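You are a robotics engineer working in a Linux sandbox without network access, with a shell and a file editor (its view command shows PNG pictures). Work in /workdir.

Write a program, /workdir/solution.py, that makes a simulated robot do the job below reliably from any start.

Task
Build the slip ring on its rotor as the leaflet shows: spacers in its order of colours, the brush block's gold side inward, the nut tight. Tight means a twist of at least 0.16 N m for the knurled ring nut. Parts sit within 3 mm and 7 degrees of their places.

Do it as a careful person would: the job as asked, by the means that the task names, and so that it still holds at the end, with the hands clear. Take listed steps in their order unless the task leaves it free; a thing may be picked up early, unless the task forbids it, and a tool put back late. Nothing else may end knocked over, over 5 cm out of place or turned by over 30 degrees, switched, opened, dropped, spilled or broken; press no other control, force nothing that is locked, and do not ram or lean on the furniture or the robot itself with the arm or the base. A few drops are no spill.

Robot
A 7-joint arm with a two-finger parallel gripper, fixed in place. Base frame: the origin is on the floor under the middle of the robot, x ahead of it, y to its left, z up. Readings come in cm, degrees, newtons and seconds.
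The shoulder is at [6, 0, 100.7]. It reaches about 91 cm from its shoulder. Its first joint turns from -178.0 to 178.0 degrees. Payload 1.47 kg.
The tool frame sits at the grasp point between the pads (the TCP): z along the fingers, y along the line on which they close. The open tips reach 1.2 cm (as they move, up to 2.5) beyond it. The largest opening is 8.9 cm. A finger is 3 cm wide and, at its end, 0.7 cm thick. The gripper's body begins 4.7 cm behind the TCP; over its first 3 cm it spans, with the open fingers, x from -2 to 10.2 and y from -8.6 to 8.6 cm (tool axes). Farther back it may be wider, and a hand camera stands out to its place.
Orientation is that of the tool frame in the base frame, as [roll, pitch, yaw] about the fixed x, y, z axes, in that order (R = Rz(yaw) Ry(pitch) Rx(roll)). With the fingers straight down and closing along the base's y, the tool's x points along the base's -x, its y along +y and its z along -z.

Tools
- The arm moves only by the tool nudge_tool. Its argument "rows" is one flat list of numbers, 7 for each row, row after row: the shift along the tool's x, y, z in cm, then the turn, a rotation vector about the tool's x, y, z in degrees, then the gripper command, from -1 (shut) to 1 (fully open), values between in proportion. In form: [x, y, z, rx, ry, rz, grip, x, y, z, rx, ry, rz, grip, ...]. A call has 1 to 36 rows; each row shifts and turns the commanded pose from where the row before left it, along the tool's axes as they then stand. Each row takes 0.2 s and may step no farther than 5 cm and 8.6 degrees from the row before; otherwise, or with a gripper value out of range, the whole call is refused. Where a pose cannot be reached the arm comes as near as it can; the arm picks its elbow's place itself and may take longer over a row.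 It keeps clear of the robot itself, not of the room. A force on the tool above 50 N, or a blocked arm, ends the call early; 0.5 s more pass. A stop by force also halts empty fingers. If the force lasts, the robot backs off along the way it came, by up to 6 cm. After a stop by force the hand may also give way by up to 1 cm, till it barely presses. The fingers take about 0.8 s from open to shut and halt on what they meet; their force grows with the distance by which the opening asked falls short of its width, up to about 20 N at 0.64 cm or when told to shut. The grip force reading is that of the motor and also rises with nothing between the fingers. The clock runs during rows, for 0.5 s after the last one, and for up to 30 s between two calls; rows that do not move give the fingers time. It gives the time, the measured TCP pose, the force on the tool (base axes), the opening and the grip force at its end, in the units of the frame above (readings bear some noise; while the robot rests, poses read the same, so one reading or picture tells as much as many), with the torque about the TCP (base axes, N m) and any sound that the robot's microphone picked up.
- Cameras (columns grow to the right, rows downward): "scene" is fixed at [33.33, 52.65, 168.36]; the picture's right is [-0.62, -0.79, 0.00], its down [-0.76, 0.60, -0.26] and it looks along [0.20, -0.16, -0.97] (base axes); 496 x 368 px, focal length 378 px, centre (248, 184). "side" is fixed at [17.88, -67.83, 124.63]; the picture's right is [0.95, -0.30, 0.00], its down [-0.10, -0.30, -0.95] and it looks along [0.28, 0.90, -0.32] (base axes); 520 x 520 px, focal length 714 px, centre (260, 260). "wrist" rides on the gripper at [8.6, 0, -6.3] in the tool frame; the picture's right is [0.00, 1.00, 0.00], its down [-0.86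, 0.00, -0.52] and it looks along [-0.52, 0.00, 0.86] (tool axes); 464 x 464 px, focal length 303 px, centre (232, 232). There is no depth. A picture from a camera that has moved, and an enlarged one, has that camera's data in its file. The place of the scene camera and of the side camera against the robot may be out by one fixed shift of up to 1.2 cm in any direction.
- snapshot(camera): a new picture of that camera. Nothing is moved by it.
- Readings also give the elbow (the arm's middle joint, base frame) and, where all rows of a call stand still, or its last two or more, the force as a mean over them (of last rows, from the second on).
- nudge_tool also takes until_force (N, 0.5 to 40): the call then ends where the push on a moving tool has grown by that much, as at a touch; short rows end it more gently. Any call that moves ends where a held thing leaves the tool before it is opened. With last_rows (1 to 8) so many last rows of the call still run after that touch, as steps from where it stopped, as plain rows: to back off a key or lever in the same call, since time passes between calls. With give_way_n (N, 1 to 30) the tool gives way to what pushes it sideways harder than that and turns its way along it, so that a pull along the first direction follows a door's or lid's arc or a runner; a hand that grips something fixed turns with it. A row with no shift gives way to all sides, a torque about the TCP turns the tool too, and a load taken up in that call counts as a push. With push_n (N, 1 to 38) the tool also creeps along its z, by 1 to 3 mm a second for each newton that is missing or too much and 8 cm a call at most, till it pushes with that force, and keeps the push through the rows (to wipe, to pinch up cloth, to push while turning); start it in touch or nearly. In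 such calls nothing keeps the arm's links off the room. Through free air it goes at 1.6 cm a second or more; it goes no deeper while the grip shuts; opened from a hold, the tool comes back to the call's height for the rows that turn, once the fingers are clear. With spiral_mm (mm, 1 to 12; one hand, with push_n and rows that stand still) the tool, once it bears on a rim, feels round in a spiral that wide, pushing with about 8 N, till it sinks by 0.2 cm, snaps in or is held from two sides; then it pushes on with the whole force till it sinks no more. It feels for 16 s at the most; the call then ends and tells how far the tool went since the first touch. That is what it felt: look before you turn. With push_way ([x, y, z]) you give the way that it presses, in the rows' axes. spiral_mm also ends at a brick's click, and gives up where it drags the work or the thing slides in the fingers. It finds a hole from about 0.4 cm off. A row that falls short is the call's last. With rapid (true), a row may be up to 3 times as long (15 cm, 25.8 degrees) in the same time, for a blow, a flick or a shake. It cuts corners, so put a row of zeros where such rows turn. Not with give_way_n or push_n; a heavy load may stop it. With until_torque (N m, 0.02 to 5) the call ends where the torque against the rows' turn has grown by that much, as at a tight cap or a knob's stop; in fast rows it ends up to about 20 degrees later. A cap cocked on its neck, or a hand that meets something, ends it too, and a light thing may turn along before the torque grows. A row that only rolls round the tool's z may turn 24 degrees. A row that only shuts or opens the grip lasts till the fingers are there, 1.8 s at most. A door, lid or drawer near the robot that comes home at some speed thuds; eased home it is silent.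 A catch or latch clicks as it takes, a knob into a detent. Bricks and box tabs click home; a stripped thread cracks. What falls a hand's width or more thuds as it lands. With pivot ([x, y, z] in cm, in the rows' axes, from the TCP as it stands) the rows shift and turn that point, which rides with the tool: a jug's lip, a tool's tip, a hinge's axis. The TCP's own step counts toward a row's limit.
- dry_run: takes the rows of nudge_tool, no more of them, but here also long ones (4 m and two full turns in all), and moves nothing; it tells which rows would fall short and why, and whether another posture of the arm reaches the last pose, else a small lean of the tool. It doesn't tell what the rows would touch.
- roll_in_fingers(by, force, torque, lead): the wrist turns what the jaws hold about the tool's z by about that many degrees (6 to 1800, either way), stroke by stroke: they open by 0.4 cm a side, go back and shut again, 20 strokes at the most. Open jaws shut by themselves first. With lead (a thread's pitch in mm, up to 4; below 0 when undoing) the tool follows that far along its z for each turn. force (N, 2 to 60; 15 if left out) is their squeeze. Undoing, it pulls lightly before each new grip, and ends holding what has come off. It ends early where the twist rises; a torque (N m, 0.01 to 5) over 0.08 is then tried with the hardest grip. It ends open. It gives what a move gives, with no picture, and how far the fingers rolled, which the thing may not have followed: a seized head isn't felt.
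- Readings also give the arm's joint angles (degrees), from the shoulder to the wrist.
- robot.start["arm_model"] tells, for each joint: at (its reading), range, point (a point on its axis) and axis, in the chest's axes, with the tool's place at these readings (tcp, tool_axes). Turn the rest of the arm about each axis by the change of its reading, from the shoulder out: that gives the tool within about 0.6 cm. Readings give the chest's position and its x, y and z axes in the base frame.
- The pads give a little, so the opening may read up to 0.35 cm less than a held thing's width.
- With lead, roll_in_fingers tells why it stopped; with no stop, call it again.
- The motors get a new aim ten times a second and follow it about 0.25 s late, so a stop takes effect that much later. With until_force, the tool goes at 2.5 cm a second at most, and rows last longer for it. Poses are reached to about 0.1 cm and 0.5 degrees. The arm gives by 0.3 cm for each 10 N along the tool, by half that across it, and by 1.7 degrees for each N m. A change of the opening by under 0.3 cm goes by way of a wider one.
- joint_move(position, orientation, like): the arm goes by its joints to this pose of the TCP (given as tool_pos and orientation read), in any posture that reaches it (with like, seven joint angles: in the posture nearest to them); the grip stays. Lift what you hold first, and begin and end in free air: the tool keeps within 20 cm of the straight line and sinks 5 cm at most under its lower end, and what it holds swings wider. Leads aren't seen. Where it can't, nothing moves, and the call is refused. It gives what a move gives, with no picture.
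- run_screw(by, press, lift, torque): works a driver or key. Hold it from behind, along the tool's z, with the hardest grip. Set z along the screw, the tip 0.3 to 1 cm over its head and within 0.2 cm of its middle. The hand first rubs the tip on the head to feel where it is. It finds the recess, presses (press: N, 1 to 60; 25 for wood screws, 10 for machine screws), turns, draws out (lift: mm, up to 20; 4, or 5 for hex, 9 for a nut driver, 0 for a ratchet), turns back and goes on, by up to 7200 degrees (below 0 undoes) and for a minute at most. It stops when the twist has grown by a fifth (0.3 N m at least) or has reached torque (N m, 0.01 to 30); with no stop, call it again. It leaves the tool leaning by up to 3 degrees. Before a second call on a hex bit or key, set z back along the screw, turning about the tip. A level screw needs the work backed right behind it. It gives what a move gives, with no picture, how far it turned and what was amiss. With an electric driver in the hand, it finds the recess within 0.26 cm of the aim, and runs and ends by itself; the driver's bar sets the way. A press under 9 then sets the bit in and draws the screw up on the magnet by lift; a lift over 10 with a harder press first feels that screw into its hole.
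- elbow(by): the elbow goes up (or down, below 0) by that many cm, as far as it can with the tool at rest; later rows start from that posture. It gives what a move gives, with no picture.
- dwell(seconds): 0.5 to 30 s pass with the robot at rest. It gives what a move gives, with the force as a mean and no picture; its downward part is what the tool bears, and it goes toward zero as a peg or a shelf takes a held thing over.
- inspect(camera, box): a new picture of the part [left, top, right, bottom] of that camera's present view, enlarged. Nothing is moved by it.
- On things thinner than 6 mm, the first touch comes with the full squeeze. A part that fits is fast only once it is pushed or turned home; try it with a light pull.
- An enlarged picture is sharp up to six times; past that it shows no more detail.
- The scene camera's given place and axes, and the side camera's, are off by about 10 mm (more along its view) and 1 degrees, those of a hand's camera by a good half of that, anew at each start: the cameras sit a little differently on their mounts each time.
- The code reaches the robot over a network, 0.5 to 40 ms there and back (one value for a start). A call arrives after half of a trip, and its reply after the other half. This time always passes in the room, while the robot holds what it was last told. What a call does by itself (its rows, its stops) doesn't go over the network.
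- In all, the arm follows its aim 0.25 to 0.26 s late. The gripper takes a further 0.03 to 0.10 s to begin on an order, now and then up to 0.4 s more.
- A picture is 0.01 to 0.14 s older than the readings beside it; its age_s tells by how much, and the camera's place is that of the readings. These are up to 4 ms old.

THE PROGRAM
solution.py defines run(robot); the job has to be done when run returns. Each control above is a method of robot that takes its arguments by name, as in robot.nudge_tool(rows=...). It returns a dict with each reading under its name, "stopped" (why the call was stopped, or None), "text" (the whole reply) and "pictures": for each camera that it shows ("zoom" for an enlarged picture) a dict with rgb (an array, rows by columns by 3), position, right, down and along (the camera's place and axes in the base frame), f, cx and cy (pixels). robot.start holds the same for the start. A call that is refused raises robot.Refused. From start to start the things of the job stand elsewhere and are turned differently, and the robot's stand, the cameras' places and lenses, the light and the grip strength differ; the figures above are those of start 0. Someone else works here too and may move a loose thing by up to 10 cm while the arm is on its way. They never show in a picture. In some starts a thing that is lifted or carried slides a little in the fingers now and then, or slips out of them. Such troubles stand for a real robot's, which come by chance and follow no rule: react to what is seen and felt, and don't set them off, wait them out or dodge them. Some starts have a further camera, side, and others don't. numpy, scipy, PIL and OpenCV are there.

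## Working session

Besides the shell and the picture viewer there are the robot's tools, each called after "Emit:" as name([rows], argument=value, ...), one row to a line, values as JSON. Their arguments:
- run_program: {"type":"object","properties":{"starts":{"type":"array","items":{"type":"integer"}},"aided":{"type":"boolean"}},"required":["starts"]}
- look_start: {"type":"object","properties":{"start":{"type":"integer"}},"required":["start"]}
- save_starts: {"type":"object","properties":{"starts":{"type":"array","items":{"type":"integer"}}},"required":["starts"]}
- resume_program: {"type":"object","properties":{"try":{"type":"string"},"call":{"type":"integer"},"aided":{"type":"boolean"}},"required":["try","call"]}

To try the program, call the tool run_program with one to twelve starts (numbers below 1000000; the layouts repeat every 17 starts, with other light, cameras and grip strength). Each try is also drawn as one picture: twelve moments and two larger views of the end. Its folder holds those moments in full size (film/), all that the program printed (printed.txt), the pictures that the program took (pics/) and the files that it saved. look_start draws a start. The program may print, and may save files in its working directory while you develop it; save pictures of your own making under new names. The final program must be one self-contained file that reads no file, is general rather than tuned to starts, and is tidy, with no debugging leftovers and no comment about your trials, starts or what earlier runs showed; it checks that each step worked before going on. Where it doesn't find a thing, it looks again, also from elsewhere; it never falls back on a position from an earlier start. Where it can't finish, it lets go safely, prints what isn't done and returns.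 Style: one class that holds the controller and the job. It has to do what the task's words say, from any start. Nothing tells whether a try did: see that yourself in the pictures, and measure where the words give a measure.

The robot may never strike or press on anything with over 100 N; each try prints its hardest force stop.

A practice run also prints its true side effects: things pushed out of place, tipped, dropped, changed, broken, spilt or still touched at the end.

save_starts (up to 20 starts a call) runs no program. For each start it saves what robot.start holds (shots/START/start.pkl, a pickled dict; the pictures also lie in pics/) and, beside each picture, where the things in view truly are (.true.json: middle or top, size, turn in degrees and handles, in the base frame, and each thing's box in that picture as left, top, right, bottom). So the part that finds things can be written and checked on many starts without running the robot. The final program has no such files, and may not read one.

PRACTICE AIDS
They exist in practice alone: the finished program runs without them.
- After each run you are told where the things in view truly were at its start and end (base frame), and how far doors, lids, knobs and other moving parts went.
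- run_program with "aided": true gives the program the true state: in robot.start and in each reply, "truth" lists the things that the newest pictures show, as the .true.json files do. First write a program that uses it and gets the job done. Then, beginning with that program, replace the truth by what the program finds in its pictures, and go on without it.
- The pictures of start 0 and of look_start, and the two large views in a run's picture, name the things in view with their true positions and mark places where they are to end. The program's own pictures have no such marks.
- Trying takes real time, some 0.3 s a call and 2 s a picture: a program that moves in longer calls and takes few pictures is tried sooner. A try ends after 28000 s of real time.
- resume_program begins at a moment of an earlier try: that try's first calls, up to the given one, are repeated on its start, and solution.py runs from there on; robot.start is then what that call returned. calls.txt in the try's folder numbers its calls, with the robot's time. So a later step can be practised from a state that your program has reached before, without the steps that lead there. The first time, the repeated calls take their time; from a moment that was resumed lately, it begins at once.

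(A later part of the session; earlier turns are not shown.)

```bash
cd /workdir && ls && wc -l src/*.py && cat build.py && cat src/vision.py
```

```text
build.py
d_a.py
d_drop.py
d_near.py
d_slip.py
d_yaw.py
data
dev.py
ed.py
lf.py
lg.py
lg.sh
ls.py
mont.py
pick.py
pics
runs
shots
solution.py
src
src_old1
src_old2
src_old3
start0
t_any.py
t_blk.py
t_cal.py
t_cal2.py
t_end.py
t_fal.py
t_find.py
t_geo.py
t_held.py
t_held2.py
t_leaf.py
t_mock.py
t_plan.py
t_rings.py
t_stray.py
t_tip.py
v
   73 src/devtail.py
  965 src/job.py
  607 src/vision.py
 1645 total
import sys
src=open('src/vision.py').read()+open('src/job.py').read()
if len(sys.argv)>1 and sys.argv[1]=='final':
    open('solution.py','w').write(src)
else:
    main=open(sys.argv[1]).read() if len(sys.argv)>1 else 'def DEV_MAIN(job): job.run()\n'
    tr=open('src/trace.txt').read()
    open('solution.py','w').write(src+'\n'+tr+'\n'+main+open('src/devtail.py').read())
compile(open('solution.py').read(),'s','exec')
"""Builds a slip ring on its rotor as the leaflet shows. Lengths are in cm, angles in degrees."""
from contextlib import suppress
from types import SimpleNamespace as Record

import cv2
import numpy as np
from scipy.ndimage import gaussian_filter1d, maximum_filter
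from scipy.optimize import least_squares
from scipy.spatial.transform import Rotation

UP = np.array([0.0, 0.0, 1.0])

# The hand, with its camera's place and direction in the tool frame.
FULL_GAP = 8.9
CAMERA = np.array([8.6, 0.0, -6.3])
GAZE = np.array([-0.5176, 0.0, 0.8556])

# The kit: parts as (radius, height), the rotor's heights above the bench.
HUES = {"red": (357, 14), "purple": (290, 35), "green": (135, 40), "blue": (222, 25)}
RINGS = {"bearing": (1.6, 1.0), "brass": (1.4, 0.9), "cover": (2.05, 0.8), "nut": (1.5, 1.2),
         **{colour: (1.5, 0.8) for colour in HUES}}
SIZES = {**RINGS, "housing": (3.5, 7.9), "block": (1.2, 6.6)}
OUTLINES = {"housing": [(2.5, 7.9), (3.6, 5.7)], "block": [(1.3, 7.1), (2.8, 1.9)]}    # with pocket or stand
BORE = 0.63
HOUSING_HEIGHT = 7.9
BLOCK_HEIGHT = 6.6
POCKET = Record(out=2.6, floor=0.8, top=5.6)
FLANGE_MIDDLE = 2.1
FLANGE_TOP = 2.4
SHAFT_TOP = 12.3
NUT_PITCH_MM = 1.0
NUT_TORQUES = (0.2,) * 6 + (0.18,) * 5    # N m, call by call; a weak grip may slip before the higher one

# The bench's rough height, which the calibration refines.
BENCH = 74.0

# The leaflet: its lean, half its width, its height, its line spacing, and how far right of its middle the spacers show.
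LEAN = np.radians(30)
LEAFLET = Record(half=21.3, top=28, line=8.8, icons=4.05)

# What stands round the rotor, placed (back, left) from it. Boxes have half their depth and width, and their height:
# the holder's plate and socket, then a tray and a row of sockets of the neighbouring jobs, whose leaflets follow.
FIXED_BOXES = ((0, 0, 3.5, 5, 0.5), (0, 0, 2.9, 2.9, 1.8), (-8, 42.5, 5.5, 7, 3), (20, -49, 5, 20, 7))
OTHER_LEAFLETS = ((8, 57), (22, -57))


# Geometry

def wrap(degrees):
    return (degrees + 180) % 360 - 180


def heading(degrees):
    a = np.radians(degrees)
    return np.stack([np.cos(a), np.sin(a), 0 * a], -1)


def upright(x, y, z, yaw=0.0):
    return Record(origin=np.array([x, y, z], float), axes=np.array([heading(yaw), heading(yaw + 90), UP]))


def standing(p):
    """A pose from x, y, z and yaw; two more angles tip it about its x and y, at the height where tall parts are held."""
    pose = upright(*p[:4])
    if len(p) > 4:
        pose.axes = Rotation.from_rotvec(p[4:] @ pose.axes[:2], degrees=True).apply(pose.axes)
        pose.origin += 5.5 * (UP - pose.axes[2])
    return pose


def leaning(p, middle):
    """A pose from the place of the point that far up its axis, the way and angle of its lean, and its spin."""
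    axes = Rotation.from_euler("ZYZ", p[3:], degrees=True).as_matrix().T
    return Record(origin=p[:3] - middle * axes[2], axes=axes)


def posed(outline, pose):
    return np.hstack([outline[:, :3] @ pose.axes + pose.origin, outline[:, 3:] @ pose.axes])


def circle(centre, radius, angles, axes=np.eye(3)):
    """Points on a circle and its tangents there, as one array of six columns."""
    return np.hstack([centre + radius * heading(angles) @ axes, heading(angles + 90) @ axes])


def segment(a, b, count):
    steps = (np.arange(count)[:, None] + 1) / (count + 1)
    return np.hstack([a + (b - a) * steps, np.tile((b - a) / np.linalg.norm(b - a), (count, 1))])


def box_faces(x0, x1, y0, y1, z0, z1):
    corners = np.array([[x, y, z] for x in (x0, x1) for y in (y0, y1) for z in (z0, z1)], float)
    return corners[[[0, 1, 3, 2], [4, 5, 7, 6], [0, 1, 5, 4], [2, 3, 7, 6], [0, 2, 6, 4], [1, 3, 7, 5]]]


def lathe_faces(*profile, sides=48):
    """The faces swept by a profile of (radius, height) points round the z axis."""
    ring = heading(np.linspace(0, 360, sides + 1))
    levels = [r * ring + z * UP for r, z in profile]
    return np.concatenate([np.stack([a[:-1], a[1:], b[1:], b[:-1]], 1) for a, b in zip(levels, levels[1:])])


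# Pictures

def make_view(picture, mount):
    axes = np.array([picture["right"], picture["down"], picture["along"]], float)
    view = Record(rgb=picture["rgb"].astype(np.float32), hidden=np.zeros(picture["rgb"].shape[:2], np.uint8),
                  given=(np.array(picture["position"], float), axes), f=picture["f"],
                  centre=np.array([picture["cx"], picture["cy"]]) - 0.5)
    return remount(view, mount)


def remount(view, mount):
    """Corrects a view's camera pose by the mount's error: a shift and a turn in the camera's axes."""
    position, axes = view.given
    view.pos = position + mount[:3] @ axes
    view.axes = Rotation.from_rotvec(mount[3:], degrees=True).as_matrix() @ axes
    return view


def project(view, points):
    q = (points - view.pos) @ view.axes.T
    return view.centre + view.f * q[..., :2] / np.maximum(q[..., 2:], 1e-3)


def unproject(view, pixels, z):
    flat = (np.asarray(pixels, float) - view.centre) / view.f
    rays = np.concatenate([flat, np.ones_like(flat[..., :1])], -1) @ view.axes
    return view.pos + rays * (z - view.pos[2]) / np.minimum(rays[..., 2:], -1e-3)


def triangulate(views, pixels):
    matrix, target = np.zeros((3, 3)), np.zeros(3)
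    for view, pixel in zip(views, pixels):
        ray = np.append((pixel - view.centre) / view.f, 1) @ view.axes
        flatten = np.eye(3) - np.outer(ray, ray) / (ray @ ray)
        matrix, target = matrix + flatten, target + flatten @ view.pos
    return np.linalg.solve(matrix, target)


def pixels_per_cm(view, point):
    return view.f / np.linalg.norm(point - view.pos)


def in_frame(view, pixels, margin=2):
    size = np.array(view.rgb.shape[1::-1])
    return np.all((pixels > margin) & (pixels < size - 1 - margin), -1)


def sample(image, pixels):
    grid = pixels.astype(np.float32).reshape(pixels.shape[0], -1, 2)
    values = cv2.remap(image, grid, None, cv2.INTER_LINEAR, borderMode=cv2.BORDER_REPLICATE)
    return values.reshape(pixels.shape[:-1] + image.shape[2:])


def plan_view(view, z, scale, limit=42):
    """The picture laid onto the level plane at z: its image and each pixel's place in the room."""
    h, w = view.rgb.shape[:2]
    middle = unproject(view, [w / 2, h / 2], z)
    corners = unproject(view, [[0, 0], [w, 0], [0, h], [w, h]], z)
    low, high = np.maximum(corners.min(0), middle - limit), np.minimum(corners.max(0), middle + limit)
    x, y = np.meshgrid(np.arange(low[0], high[0], 1 / scale), np.arange(low[1], high[1], 1 / scale))
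    places = np.stack([x, y, np.full_like(x, z)], -1)
    pixels = project(view, places)
    shrink = pixels_per_cm(view, middle) / scale
    source = cv2.GaussianBlur(view.rgb, (0, 0), 0.4 * shrink) if shrink > 1.5 else view.rgb
    return sample(source, pixels), places, in_frame(view, pixels)


def paint(view, faces, fine=1):
    """The mask that these faces cover in the view."""
    mask = np.zeros(np.array(view.rgb.shape[:2]) * fine, np.uint8)
    for corners in ((project(view, faces) + 0.5) * fine - 0.5).clip(-2e4, 2e4):
        cv2.fillConvexPoly(mask, np.int32(corners * 16 + 0.5), 1, cv2.LINE_8, 4)
    return mask


def shown(view, pixels):
    return in_frame(view, pixels) & (sample(view.hidden, pixels) == 0)


def hsv(rgb):
    return np.moveaxis(cv2.cvtColor(np.float32(rgb) / 255, cv2.COLOR_RGB2HSV), -1, 0)


def blobs(mask):
    count, labels = cv2.connectedComponents(mask.astype(np.uint8))
    return [np.nonzero(labels == k) for k in range(1, count)]


def darkness(rgb):
    return -60 * np.log(rgb.mean(-1) + 20)


def blueness(rgb):
    return 200 * (rgb[..., 2] - rgb[..., 0]) / (rgb[..., 2] + rgb[..., 0] + 40)


def orangeness(rgb):
    return 300 * (rgb[..., 0] - rgb[..., 1]) / (rgb[..., 0] + rgb[..., 1] + 20)


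def tones(rgb):
    return 24 * np.sqrt(rgb + 4)


# Shapes and the fitting of their poses

def directions(view, outline):
    pixels = project(view, outline[:, :3])
    along = project(view, outline[:, :3] + 0.01 * outline[:, 3:]) - pixels
    along /= np.linalg.norm(along, axis=1, keepdims=True) + 1e-9
    return pixels, along, along[:, ::-1] * [1, -1]


def solid(shade, *faces, above=-1.0):
    """A body of four-sided faces, brighter than its surroundings in the map shade(rgb) and seen above a height."""
    faces = np.concatenate(faces)
    ends = {tuple(sorted((tuple(a), tuple(b)))) for face in faces.round(4) for a, b in zip(face, np.roll(face, 1, 0))}
    lines = [(np.array(a), np.array(b)) for a, b in sorted(ends) if a != b]
    edges = np.vstack([segment(a, b, max(1, int(np.linalg.norm(b - a) / 0.22))) for a, b in lines])
    edges = edges[edges[:, 2] > above]

    def outline(view, pose):
        """The edge points on the silhouette, and on which side of each the body lies."""
        mask = paint(view, faces @ pose.axes + pose.origin, 3).astype(np.float32)
        pixels, _, across = directions(view, posed(edges, pose))
        near, far = (sample(mask, (pixels + d * across) * 3 + 1) - sample(mask, (pixels - d * across) * 3 + 1)
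                     for d in (0.7, 2.0))
        keep = near * far > 0.8
        return edges[keep], np.sign(near[keep])

    return Record(outline=outline, shade=shade, pitch=0.2)


def ring_shape(kind, mounted=False):
    """A ring's circular edges, in the frame of its underside. On the shaft only its top face counts."""
    radius, height = RINGS[kind]
    angles = np.linspace(0, 360, int(32 * radius), endpoint=False)
    rim, foot = (circle(z * UP, radius - 0.02, angles) for z in (height, 0))
    mouth, throat = (circle(z * UP, BORE, np.arange(0, 360, 15.0)) for z in (height - 0.07, 0.07))
    top = [rim] + [circle(height * UP, r, angles) for r in (1.347, 0.927) if kind == "bearing"]

    def outline(view, pose):
        eye = pose.axes @ (view.pos - pose.origin)
        slant = eye[:2] / max(abs(eye[2]), 1.0) * height
        facing = foot[:, :2] @ slant > 0.12 * radius
        through = np.linalg.norm(throat[:, :2] + 0.85 * slant, axis=1) < BORE - 0.08
        points = np.vstack(top if mounted else [*top, foot[facing], mouth, throat[through]])
        if eye[2] < 0:
            points[:, 2] = height - points[:, 2]
        return points, None

    return Record(outline=outline, shade=tones, pitch=0.08)


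PLATE = solid(blueness, box_faces(-3.5, 3.5, -5.0, 5.0, 0, 0.6))
FLANGE = solid(lambda rgb: -2 * blueness(rgb), lathe_faces((0, 1.8), (2.7, 1.8), (2.7, 2.4), (0, 2.4), sides=64))
HOUSING = solid(darkness, lathe_faces((2.1, 0), (2.1, 0.8)), lathe_faces((2.1, 7.1), (2.1, 7.9)),
                box_faces(1.8, 3.3, 1.06, 1.26, 0, 5.6), box_faces(1.8, 3.3, -1.26, -1.06, 0, 5.6),
                box_faces(3.1, 3.3, 0.73, 1.26, 0, 5.6), box_faces(3.1, 3.3, -1.26, -0.73, 0, 5.6),
                box_faces(1.9, 3.3, -1.26, 1.26, 0, POCKET.floor))
BLOCK = solid(orangeness, box_faces(-0.39, 0.39, -0.98, 0.98, 0, BLOCK_HEIGHT))
BLOCK_IN_STAND = solid(orangeness, box_faces(-0.39, 0.39, -0.98, 0.98, 0, BLOCK_HEIGHT), above=1.6)
BLOCK_IN_POCKET = solid(orangeness, box_faces(-0.39, 0.39, -0.98, 0.98, 0, BLOCK_HEIGHT), above=5.1)
STAND = box_faces(-1.8, 1.8, -2.4, 2.4, -0.4, 1.6)


def post(radius, low, high):
    return lathe_faces((0, low), (radius, low), (radius, high), (0, high), sides=20)


def find_edges(view, image, outline, sides, reach):
    """For each point of an outline, the clearest edge within reach (cm) across it.

    With sides, only edges count at which the image rises toward that side.
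    """
    pixels, along, across = directions(view, outline)
    per_cm = pixels_per_cm(view, outline[:, :3].mean(0))
    span = max(reach * per_cm, 1.5)
    steps = np.arange(-np.ceil(2 * span) - 4, np.ceil(2 * span) + 5) / 2
    strip = (pixels[:, None, None] + steps[None, :, None, None] * across[:, None, None]
             + np.arange(-1, 2)[None, None, :, None] * along[:, None, None])
    profile = sample(image, strip).mean(2)
    slope = 2 * gaussian_filter1d(profile, 1.4 * max(1, per_cm / 30), axis=1, order=1, mode="nearest")
    slope = np.linalg.norm(slope, axis=-1) if sides is None else np.maximum(slope * sides[:, None], 0)
    summit = (slope >= np.roll(slope, 1, 1)) & (slope >= np.roll(slope, -1, 1)) & (np.abs(steps) <= span)
    best = np.argmax(summit * slope * np.exp(-(steps / span) ** 2), 1).clip(1, len(steps) - 2)
    index = np.arange(len(best))
    a, b, c = (slope[index, best + d] for d in (-1, 0, 1))
    offset = (steps[best] + 0.25 * (a - c) / np.minimum(a - 2 * b + c, -1e-6)) * summit[index, best]
    visible = shown(view, pixels)
    return Record(spot=pixels + across * offset[:, None], across=across / per_cm, visible=visible,
                  weight=summit[index, best] * visible * b ** 2 / (b ** 2 + 9))


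def fit_pose(views, shape, pose_of, guess, reaches, slack=None):
    """Fits the pose pose_of(parameters) of a shape to the edges in the views.

    Gives the parameters and the share of the visible outline that lies on an edge.
    """
    guess = x = np.array(guess, float)
    slack = np.full(len(x), 20.0) if slack is None else np.asarray(slack, float)
    images = [shape.shade(view.rgb) for view in views]
    for reach in reaches:
        found = []
        for view, image in zip(views, images):
            outline, sides = shape.outline(view, pose_of(x))
            if len(outline):
                found.append((view, outline, find_edges(view, image, posed(outline, pose_of(x)), sides, reach)))
        visible = sum(edge.visible.sum() for _, _, edge in found)
        if visible < 12:
            return x, 0.0
        weight = np.concatenate([edge.weight for _, _, edge in found])

        def misses(p):
            pose = pose_of(p)
            return np.concatenate([((project(view, posed(outline, pose)[:, :3]) - edge.spot) * edge.across).sum(1)
                                   for view, outline, edge in found])

        miss = misses(x)
        jacobian = np.stack([(misses(x + d) - miss) / 1e-3 for d in 1e-3 * np.eye(len(x))], 1)
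        step = np.zeros(len(x))
        for _ in range(6):
            w = weight / ((reach / 3) ** 2 + (miss + jacobian @ step) ** 2)
            step = -np.linalg.solve((jacobian.T * w) @ jacobian + np.diag(slack ** -2),
                                    (jacobian.T * w) @ miss + (x - guess) / slack ** 2)
        x = x + step
    return x, float((weight * (np.abs(miss + jacobian @ step) < max(0.6 * reach, 0.05))).sum() / visible)


def search_pose(views, shape, pose_of, seeds, spread, slack=None):
    """Tries each seed at all level shifts up to spread, then fits the most promising ones."""
    pitch = max(shape.pitch, spread / 13)
    steps = np.arange(-round(spread / pitch), round(spread / pitch) + 1) * pitch
    shifts = np.array([[dx, dy, 0] for dx in steps for dy in steps])
    images = [cv2.GaussianBlur(shape.shade(view.rgb), (0, 0), 1) for view in views]
    tried = []
    for seed in np.array(seeds, float):
        pose, contrasts = pose_of(seed), [np.zeros((len(shifts), 1))]
        for view, image in zip(views, images):
            outline, sides = shape.outline(view, pose)
            if len(outline) == 0:
                continue
            every = 1 + len(outline) // 200
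            outline = posed(outline[::every], pose)
            step = directions(view, outline)[2] * max(1, 0.7 * pitch * pixels_per_cm(view, pose.origin))
            pixels = project(view, outline[:, :3] + shifts[:, None])
            rise = sample(image, pixels + step) - sample(image, pixels - step)
            rise = np.linalg.norm(rise, axis=-1) if sides is None else rise * sides[::every]
            contrasts.append(shown(view, pixels) * np.tanh(rise / 30))
        scores = np.hstack(contrasts).mean(1)
        tried.append((scores.max(), np.concatenate([seed[:2] + shifts[scores.argmax(), :2], seed[2:]])))
    reaches = np.maximum([1.5 * pitch, pitch, 0.6 * pitch, 0.4 * shape.pitch], 0.05)
    fits = [fit_pose(views, shape, pose_of, start, reaches, slack) for _, start in sorted(tried, key=lambda t: -t[0])[:4]]
    return max(fits, key=lambda fit: fit[1])


def resting_ways(kind):
    """A part's shape, and the ways in which it may come to rest as (height of its middle, lean, spin)."""
    if kind == "housing":
        return HOUSING, [(3.95, 0, 0), (3.3, 90, 0)] + [(2.1, 90, spin) for spin in (75, 125, 180, -125, -75)]
    if kind == "block":
        propped = [(3.3 * np.cos(np.radians(lean)) + 0.4, lean, 0) for lean in (20, 32, 45, 58, 70, 80, 90)]
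        return BLOCK, propped + [(3.3, 0, 0), (3.7, 0, 0), (4.2, 10, 0), (4.2, 14, 90), (1.0, 90, 90), (2.2, 90, 0)]
    radius, height = RINGS[kind]
    leans = np.radians([0, 15, 30, 45, 60, 75, 90])
    rests = [(radius * np.sin(lean) + height / 2 * np.cos(lean), np.degrees(lean), 0) for lean in leans]
    return ring_shape(kind), rests + [(height / 2 + 0.7, 0, 0), (height / 2 + 1.8, 0, 0), (radius + 0.6, 90, 0)]


# Finding things

def edge_field(image, valid):
    """Edge direction as a doubled angle, with a weight that levels off for strong edges."""
    smooth = cv2.GaussianBlur(image, (0, 0), 0.7)
    gx, gy = (cv2.Sobel(smooth, cv2.CV_32F, *d, scale=1 / 8) for d in ((1, 0), (0, 1)))
    c, s, power = (gx * gx - gy * gy).sum(-1), 2 * (gx * gy).sum(-1), (gx * gx + gy * gy).sum(-1)
    weight = valid / (power + 40)
    return (c * weight).astype(np.float32), (s * weight).astype(np.float32)


def circle_score(field, radius, width=0.7):
    k = np.arange(-int(radius + 3), int(radius + 3) + 1)
    x, y = np.meshgrid(k, k)
    band = np.exp(-0.5 * ((np.hypot(x, y) - radius) / width) ** 2)
    band /= band.sum()
    angle = 2 * np.arctan2(y, x)
    return sum(cv2.filter2D(f, -1, band * wave(angle)) for f, wave in zip(field, (np.cos, np.sin)))


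def peaks(score, least, spacing):
    rows, cols = np.nonzero((score == maximum_filter(score, spacing)) & (score > least))
    return sorted(zip(rows, cols), key=lambda rc: -score[rc])


def colour_name(rgb):
    """The name of a clear colour, or None for greys."""
    hue = hsv(np.reshape(rgb, (1, 1, 3)))[0, 0, 0]
    if np.ptp(rgb) < 0.25 * max(rgb) + 7:
        return None
    for limit, name in ((18, "red"), (75, "brass"), (175, "green"), (250, "blue"), (335, "purple")):
        if hue < limit:
            return name
    return "red"


def ring_kind(view, top, radius):
    """Tells a ring by its size and the colours of its top face."""
    rounds = [project(view, circle(top, r, np.arange(0, 360, 10.0))[:, :3]) for r in (0.82, 1.14)]
    visible = shown(view, rounds[0]) & shown(view, rounds[1])
    inner, middle = (sample(view.rgb, pixels)[visible | ~visible.any()] for pixels in rounds)
    colour = np.median(middle, 0)
    if colour_name(colour) in HUES:
        return colour_name(colour)
    if np.median(inner.mean(1) - 1.22 * middle.mean(1)) > 6 and np.ptp(colour) < 0.3 * colour.max() + 8:
        return "bearing"
    if radius > 1.85:
        return "cover"
    yellow = colour_name(colour) == "brass" and (colour.max() > 70 or np.ptp(colour) > 0.55 * colour.max())
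    return "brass" if yellow or colour.max() > 200 else "nut"


def find_rings(view, table, scale=9):
    """All rings that lie flat on the table in this view."""
    image, places, valid = plan_view(view, table + 0.9, scale)
    field = edge_field(image, valid)
    radii = (1.38, 1.5, 1.6, 2.05)
    outer = np.stack([circle_score(field, r * scale) for r in radii])
    score = np.minimum(outer.max(0), 1.3 * circle_score(field, BORE * scale))
    rings = []
    for spot in peaks(score, 0.4, 2 * scale)[:25]:
        radius = radii[outer[(slice(None), *spot)].argmax()]
        kind = ring_kind(view, places[spot], radius)
        z = table + RINGS[kind][1]
        xy, _ = fit_pose([view], ring_shape(kind), lambda p: upright(*p, table),
                         unproject(view, project(view, places[spot]), z)[:2], (0.25, 0.15, 0.08))
        top = np.append(xy, z)
        rings.append(Record(kind=ring_kind(view, top, radius), top=top, pixel=project(view, top),
                            score=float(score[spot]), view=view))
    return rings


def find_plate(view, table):
    """The rotor's steel-blue plate with the dark flange in its middle: x, y and turn, or None."""
    image, places, valid = plan_view(view, table + 0.5, 6)
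    blue = blueness(cv2.GaussianBlur(image, (0, 0), 0.8))
    best, least = None, 0.4
    for level in (-24, -12, 0, 12, 24):
        mask = cv2.morphologyEx(np.uint8((blue > level) & valid), cv2.MORPH_OPEN, np.ones((3, 3)))
        for blob in blobs(mask):
            (x, y), (a, b), turn = cv2.minAreaRect(np.float32(places[blob][:, :2]))
            if not (6 < min(a, b) < 8.5 and 9 < max(a, b) < 11.5):
                continue
            pose, quality = fit_pose([view], PLATE, lambda p: upright(p[0], p[1], table, p[2]),
                                     [x, y, turn + 90 * (a > b)], (0.6, 0.3, 0.2))
            disc = circle(np.array([*pose[:2], table + 2.4]), 1.7, np.arange(0, 360, 20.0))[:, :3]
            middle = np.median(sample(view.rgb, project(view, disc)), 0)
            plate = np.median(image[blob], 0)
            steel = 0.3 * plate[2] < plate[0] and 0.65 * plate[2] < plate[1]
            if quality > least and steel and middle[2] < 0.85 * plate[2]:
                best, least = pose, quality
    return best


def find_housings(view, table):
    """Places where both of the housing's dark bands show as circles."""
    top, places, valid = plan_view(view, table + 7.5, 8)
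    scores = []
    for z in (7.5, 0.4):
        pixels = project(view, places * [1, 1, 0] + (table + z) * UP)
        scores.append(circle_score(edge_field(sample(view.rgb, pixels), in_frame(view, pixels)), 2.1 * 8, 1.2))
    score = np.minimum(scores[0], 1.5 * scores[1])
    return [Record(kind="housing", top=places[spot], score=float(score[spot]), view=view) for spot in peaks(score, 0.2, 24)[:4]]


def orange_mask(view):
    hue, saturation, value = hsv(cv2.GaussianBlur(view.rgb, (0, 0), 0.8))
    return (hue > 11) & (hue < 31) & (saturation > 0.45) & (value > 0.2)


def find_blocks(view, table):
    """Places of orange patches of the brush block's size."""
    found = []
    for rows, cols in blobs(orange_mask(view)):
        top = unproject(view, [cols.mean(), rows.mean()], table + 4.6)
        area = len(rows) / pixels_per_cm(view, top) ** 2
        if 1.0 < area < 16 and in_frame(view, np.stack([cols, rows], -1)).all() and not view.hidden[rows, cols].any():
            found.append(Record(kind="block", top=top, score=float(min(area, 5) / 5), view=view))
    return found


def find_strays(view, table):
    """Places where edges crowd as they do on a small thing, however it lies."""
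    image, places, valid = plan_view(view, table + 1.3, 6)
    edges = np.hypot(*edge_field(image, valid))
    score = cv2.GaussianBlur(edges, (0, 0), 6) - cv2.GaussianBlur(edges, (0, 0), 15)
    return [Record(top=places[spot], score=float(score[spot]), view=view) for spot in peaks(score, 0.08, 15)]


def sight_flange(view, foot):
    """A sharp sighting of the flange's middle, or None."""
    view.hidden |= paint(view, post(1.2, FLANGE_TOP, SHAFT_TOP) + foot)
    at, quality = search_pose([view], FLANGE, standing, [foot], 0.6, [1, 1, 0.3])
    top = at + FLANGE_MIDDLE * UP
    return Record(kind="flange", top=top, pixel=project(view, top), view=view) if quality > 0.5 else None


def group(rings, within):
    """Gathers sightings of the same ring, the clearest first."""
    groups = []
    for ring in sorted(rings, key=lambda r: -r.score):
        near = [g for g in groups if np.linalg.norm(g[0].top[:2] - ring.top[:2]) < within]
        if not near:
            groups.append([ring])
        elif all(other.view is not ring.view for other in near[0]):
            near[0].append(ring)
    return groups


def calibrate(rings, marks, mount, table, within):
    """The mount's error and the table's height that make all sightings agree.

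    Marks are sharp sightings of the middle of the rotor's flange. Also gives the rotor's foot and each mark's miss.
    """
    groups = [[r for r in g if r.kind == g[0].kind] for g in group([r for r in rings if r.score > 0.55], within)]
    groups = [g for g in groups if len(g) >= 3] + [marks]
    seen = [r for g in groups for r in g]
    which = np.repeat(np.arange(len(groups)), [len(g) for g in groups])
    sharp = which == len(groups) - 1
    heights = np.array([FLANGE_MIDDLE if r.kind == "flange" else RINGS[r.kind][1] for r in seen])
    origins, axes = (np.array([r.view.given[i] for r in seen]) for i in (0, 1))
    rays = np.array([(r.pixel - r.view.centre) / r.view.f for r in seen])

    def misses(p):
        tops = np.column_stack([p[8:].reshape(-1, 2)[which], p[6] + heights + p[7] * ~sharp])
        q = Rotation.from_rotvec(p[3:6], degrees=True).apply(np.einsum("nij,nj->ni", axes, tops - origins) - p[:3])
        miss = (q[:, :2] - rays * q[:, 2:]) * np.where(sharp, 3, 1)[:, None]
        return np.concatenate([miss.ravel(), 0.02 * p[:6], 0.2 * p[7:8]])

    start = np.concatenate([mount, [table, 0], *[np.median([r.top[:2] for r in g], 0) for g in groups]])
    fit = least_squares(misses, least_squares(misses, start, loss="soft_l1", f_scale=0.1).x, loss="cauchy", f_scale=0.04)
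    return fit.x[:6], np.append(fit.x[-2:], fit.x[6]), np.abs(fit.fun[:-7]).reshape(-1, 2)[sharp].max(1) / 3


def read_leaflet(view, pose):
    """The spacers' colours in reading order and where each first shows on the sheet, or None."""
    across, up = np.meshgrid(np.arange(-25, 25, 0.1), np.arange(32, 13, -0.1))
    pixels = project(view, np.stack([up * np.sin(LEAN), -across, up * np.cos(LEAN)], -1) @ pose.axes + pose.origin)
    sheet = cv2.GaussianBlur(sample(view.rgb, pixels), (0, 0), 0.7)
    visible = shown(view, pixels)
    if visible.mean() < 0.3:
        return None
    paper = np.median(sheet[visible], 0)
    hue, saturation, value = hsv(sheet / paper * 128)
    icons = {}
    for colour, (middle, span) in HUES.items():
        mask = visible & (np.abs((hue - middle + 180) % 360 - 180) < span) & (saturation > 0.33) & (value > 0.1)
        mask = cv2.morphologyEx(np.uint8(mask), cv2.MORPH_CLOSE, np.ones((3, 3)))
        discs = [(rows, cols) for rows, cols in blobs(cv2.morphologyEx(mask, cv2.MORPH_OPEN, np.ones((4, 6))))
                 if 40 < len(rows) < 330 and np.ptp(cols) > 1.25 * np.ptp(rows)]
        if not discs:
            return None
        rows, cols = min(discs, key=lambda disc: disc[0].mean())
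        icons[colour] = (across[rows, cols].mean(), up[rows, cols].mean(), pixels[rows, cols].mean(0))
    highest = max(height for _, height, _ in icons.values())
    lines = {colour: (highest - height) / LEAFLET.line for colour, (_, height, _) in icons.items()}
    if any(abs(line - round(line)) > 0.2 for line in lines.values()):
        return None
    order = sorted(icons, key=lambda colour: (round(lines[colour]), icons[colour][0]))
    return Record(order=order, pixels=[icons[colour][2] for colour in order], view=view)


def leaflet_pose(first, second, table):
    """The middle of the leaflet's lower edge and the way it leans, from two readings made at different places."""
    icons = np.array([triangulate([first.view, second.view], pair) for pair in zip(first.pixels, second.pixels)])
    along = icons[1] - icons[0] + icons[3] - icons[2]
    back = np.degrees(np.arctan2(along[1], along[0])) + 90
    middle = icons.mean(0) + LEAFLET.icons * heading(back + 90)
    return upright(*middle - (middle[2] - table) * (np.tan(LEAN) * heading(back) + UP), back)


def block_metal(view, pose, heights):
    """Where the broad side of the block that faces the camera is metal, row by row, and which side that is."""
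    sight = (view.pos - pose.origin - 4 * pose.axes[2]) @ pose.axes.T
    side = np.sign(sight[0]) * (abs(sight[0]) > 0.25 * np.linalg.norm(sight))
    y, z = np.meshgrid(np.arange(-0.8, 0.81, 0.04), heights)
    pixels = project(view, np.stack([np.full_like(y, 0.44 * side), y, z], -1) @ pose.axes + pose.origin)
    face = orangeness(cv2.GaussianBlur(sample(view.rgb, pixels), (0, 0), 1))
    return ((face < 0.62 * np.median(face)) & shown(view, pixels)).sum(1) * 0.04, side


def block_face(view, pose):
    """Whether the block's +x side is the gold one (1) or the silver one (-1); 0 if this view doesn't tell.

    The gold brushes span most of the block's width, the silver tabs on its back less than half of it.
    """
    widths, side = block_metal(view, pose, np.arange(2.2, 5.4, 0.04))
    widest = np.sort(widths)[-5:].mean()
    return 0 if widest < 0.5 else side if widest > 1.15 else -side


def block_end(view, pose):
    """Above 0 if the block's +z end is its top: the three contacts lie a millimetre toward its foot."""
    offsets = np.arange(-0.56, 0.57, 0.04)
    contacts = [block_metal(view, pose, BLOCK_HEIGHT / 2 + height + offsets) for height in (-1.7, 0, 1.7)]
    return -np.median([abs(side) * widths @ offsets / max(widths.sum(), 1) for widths, side in contacts])
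```

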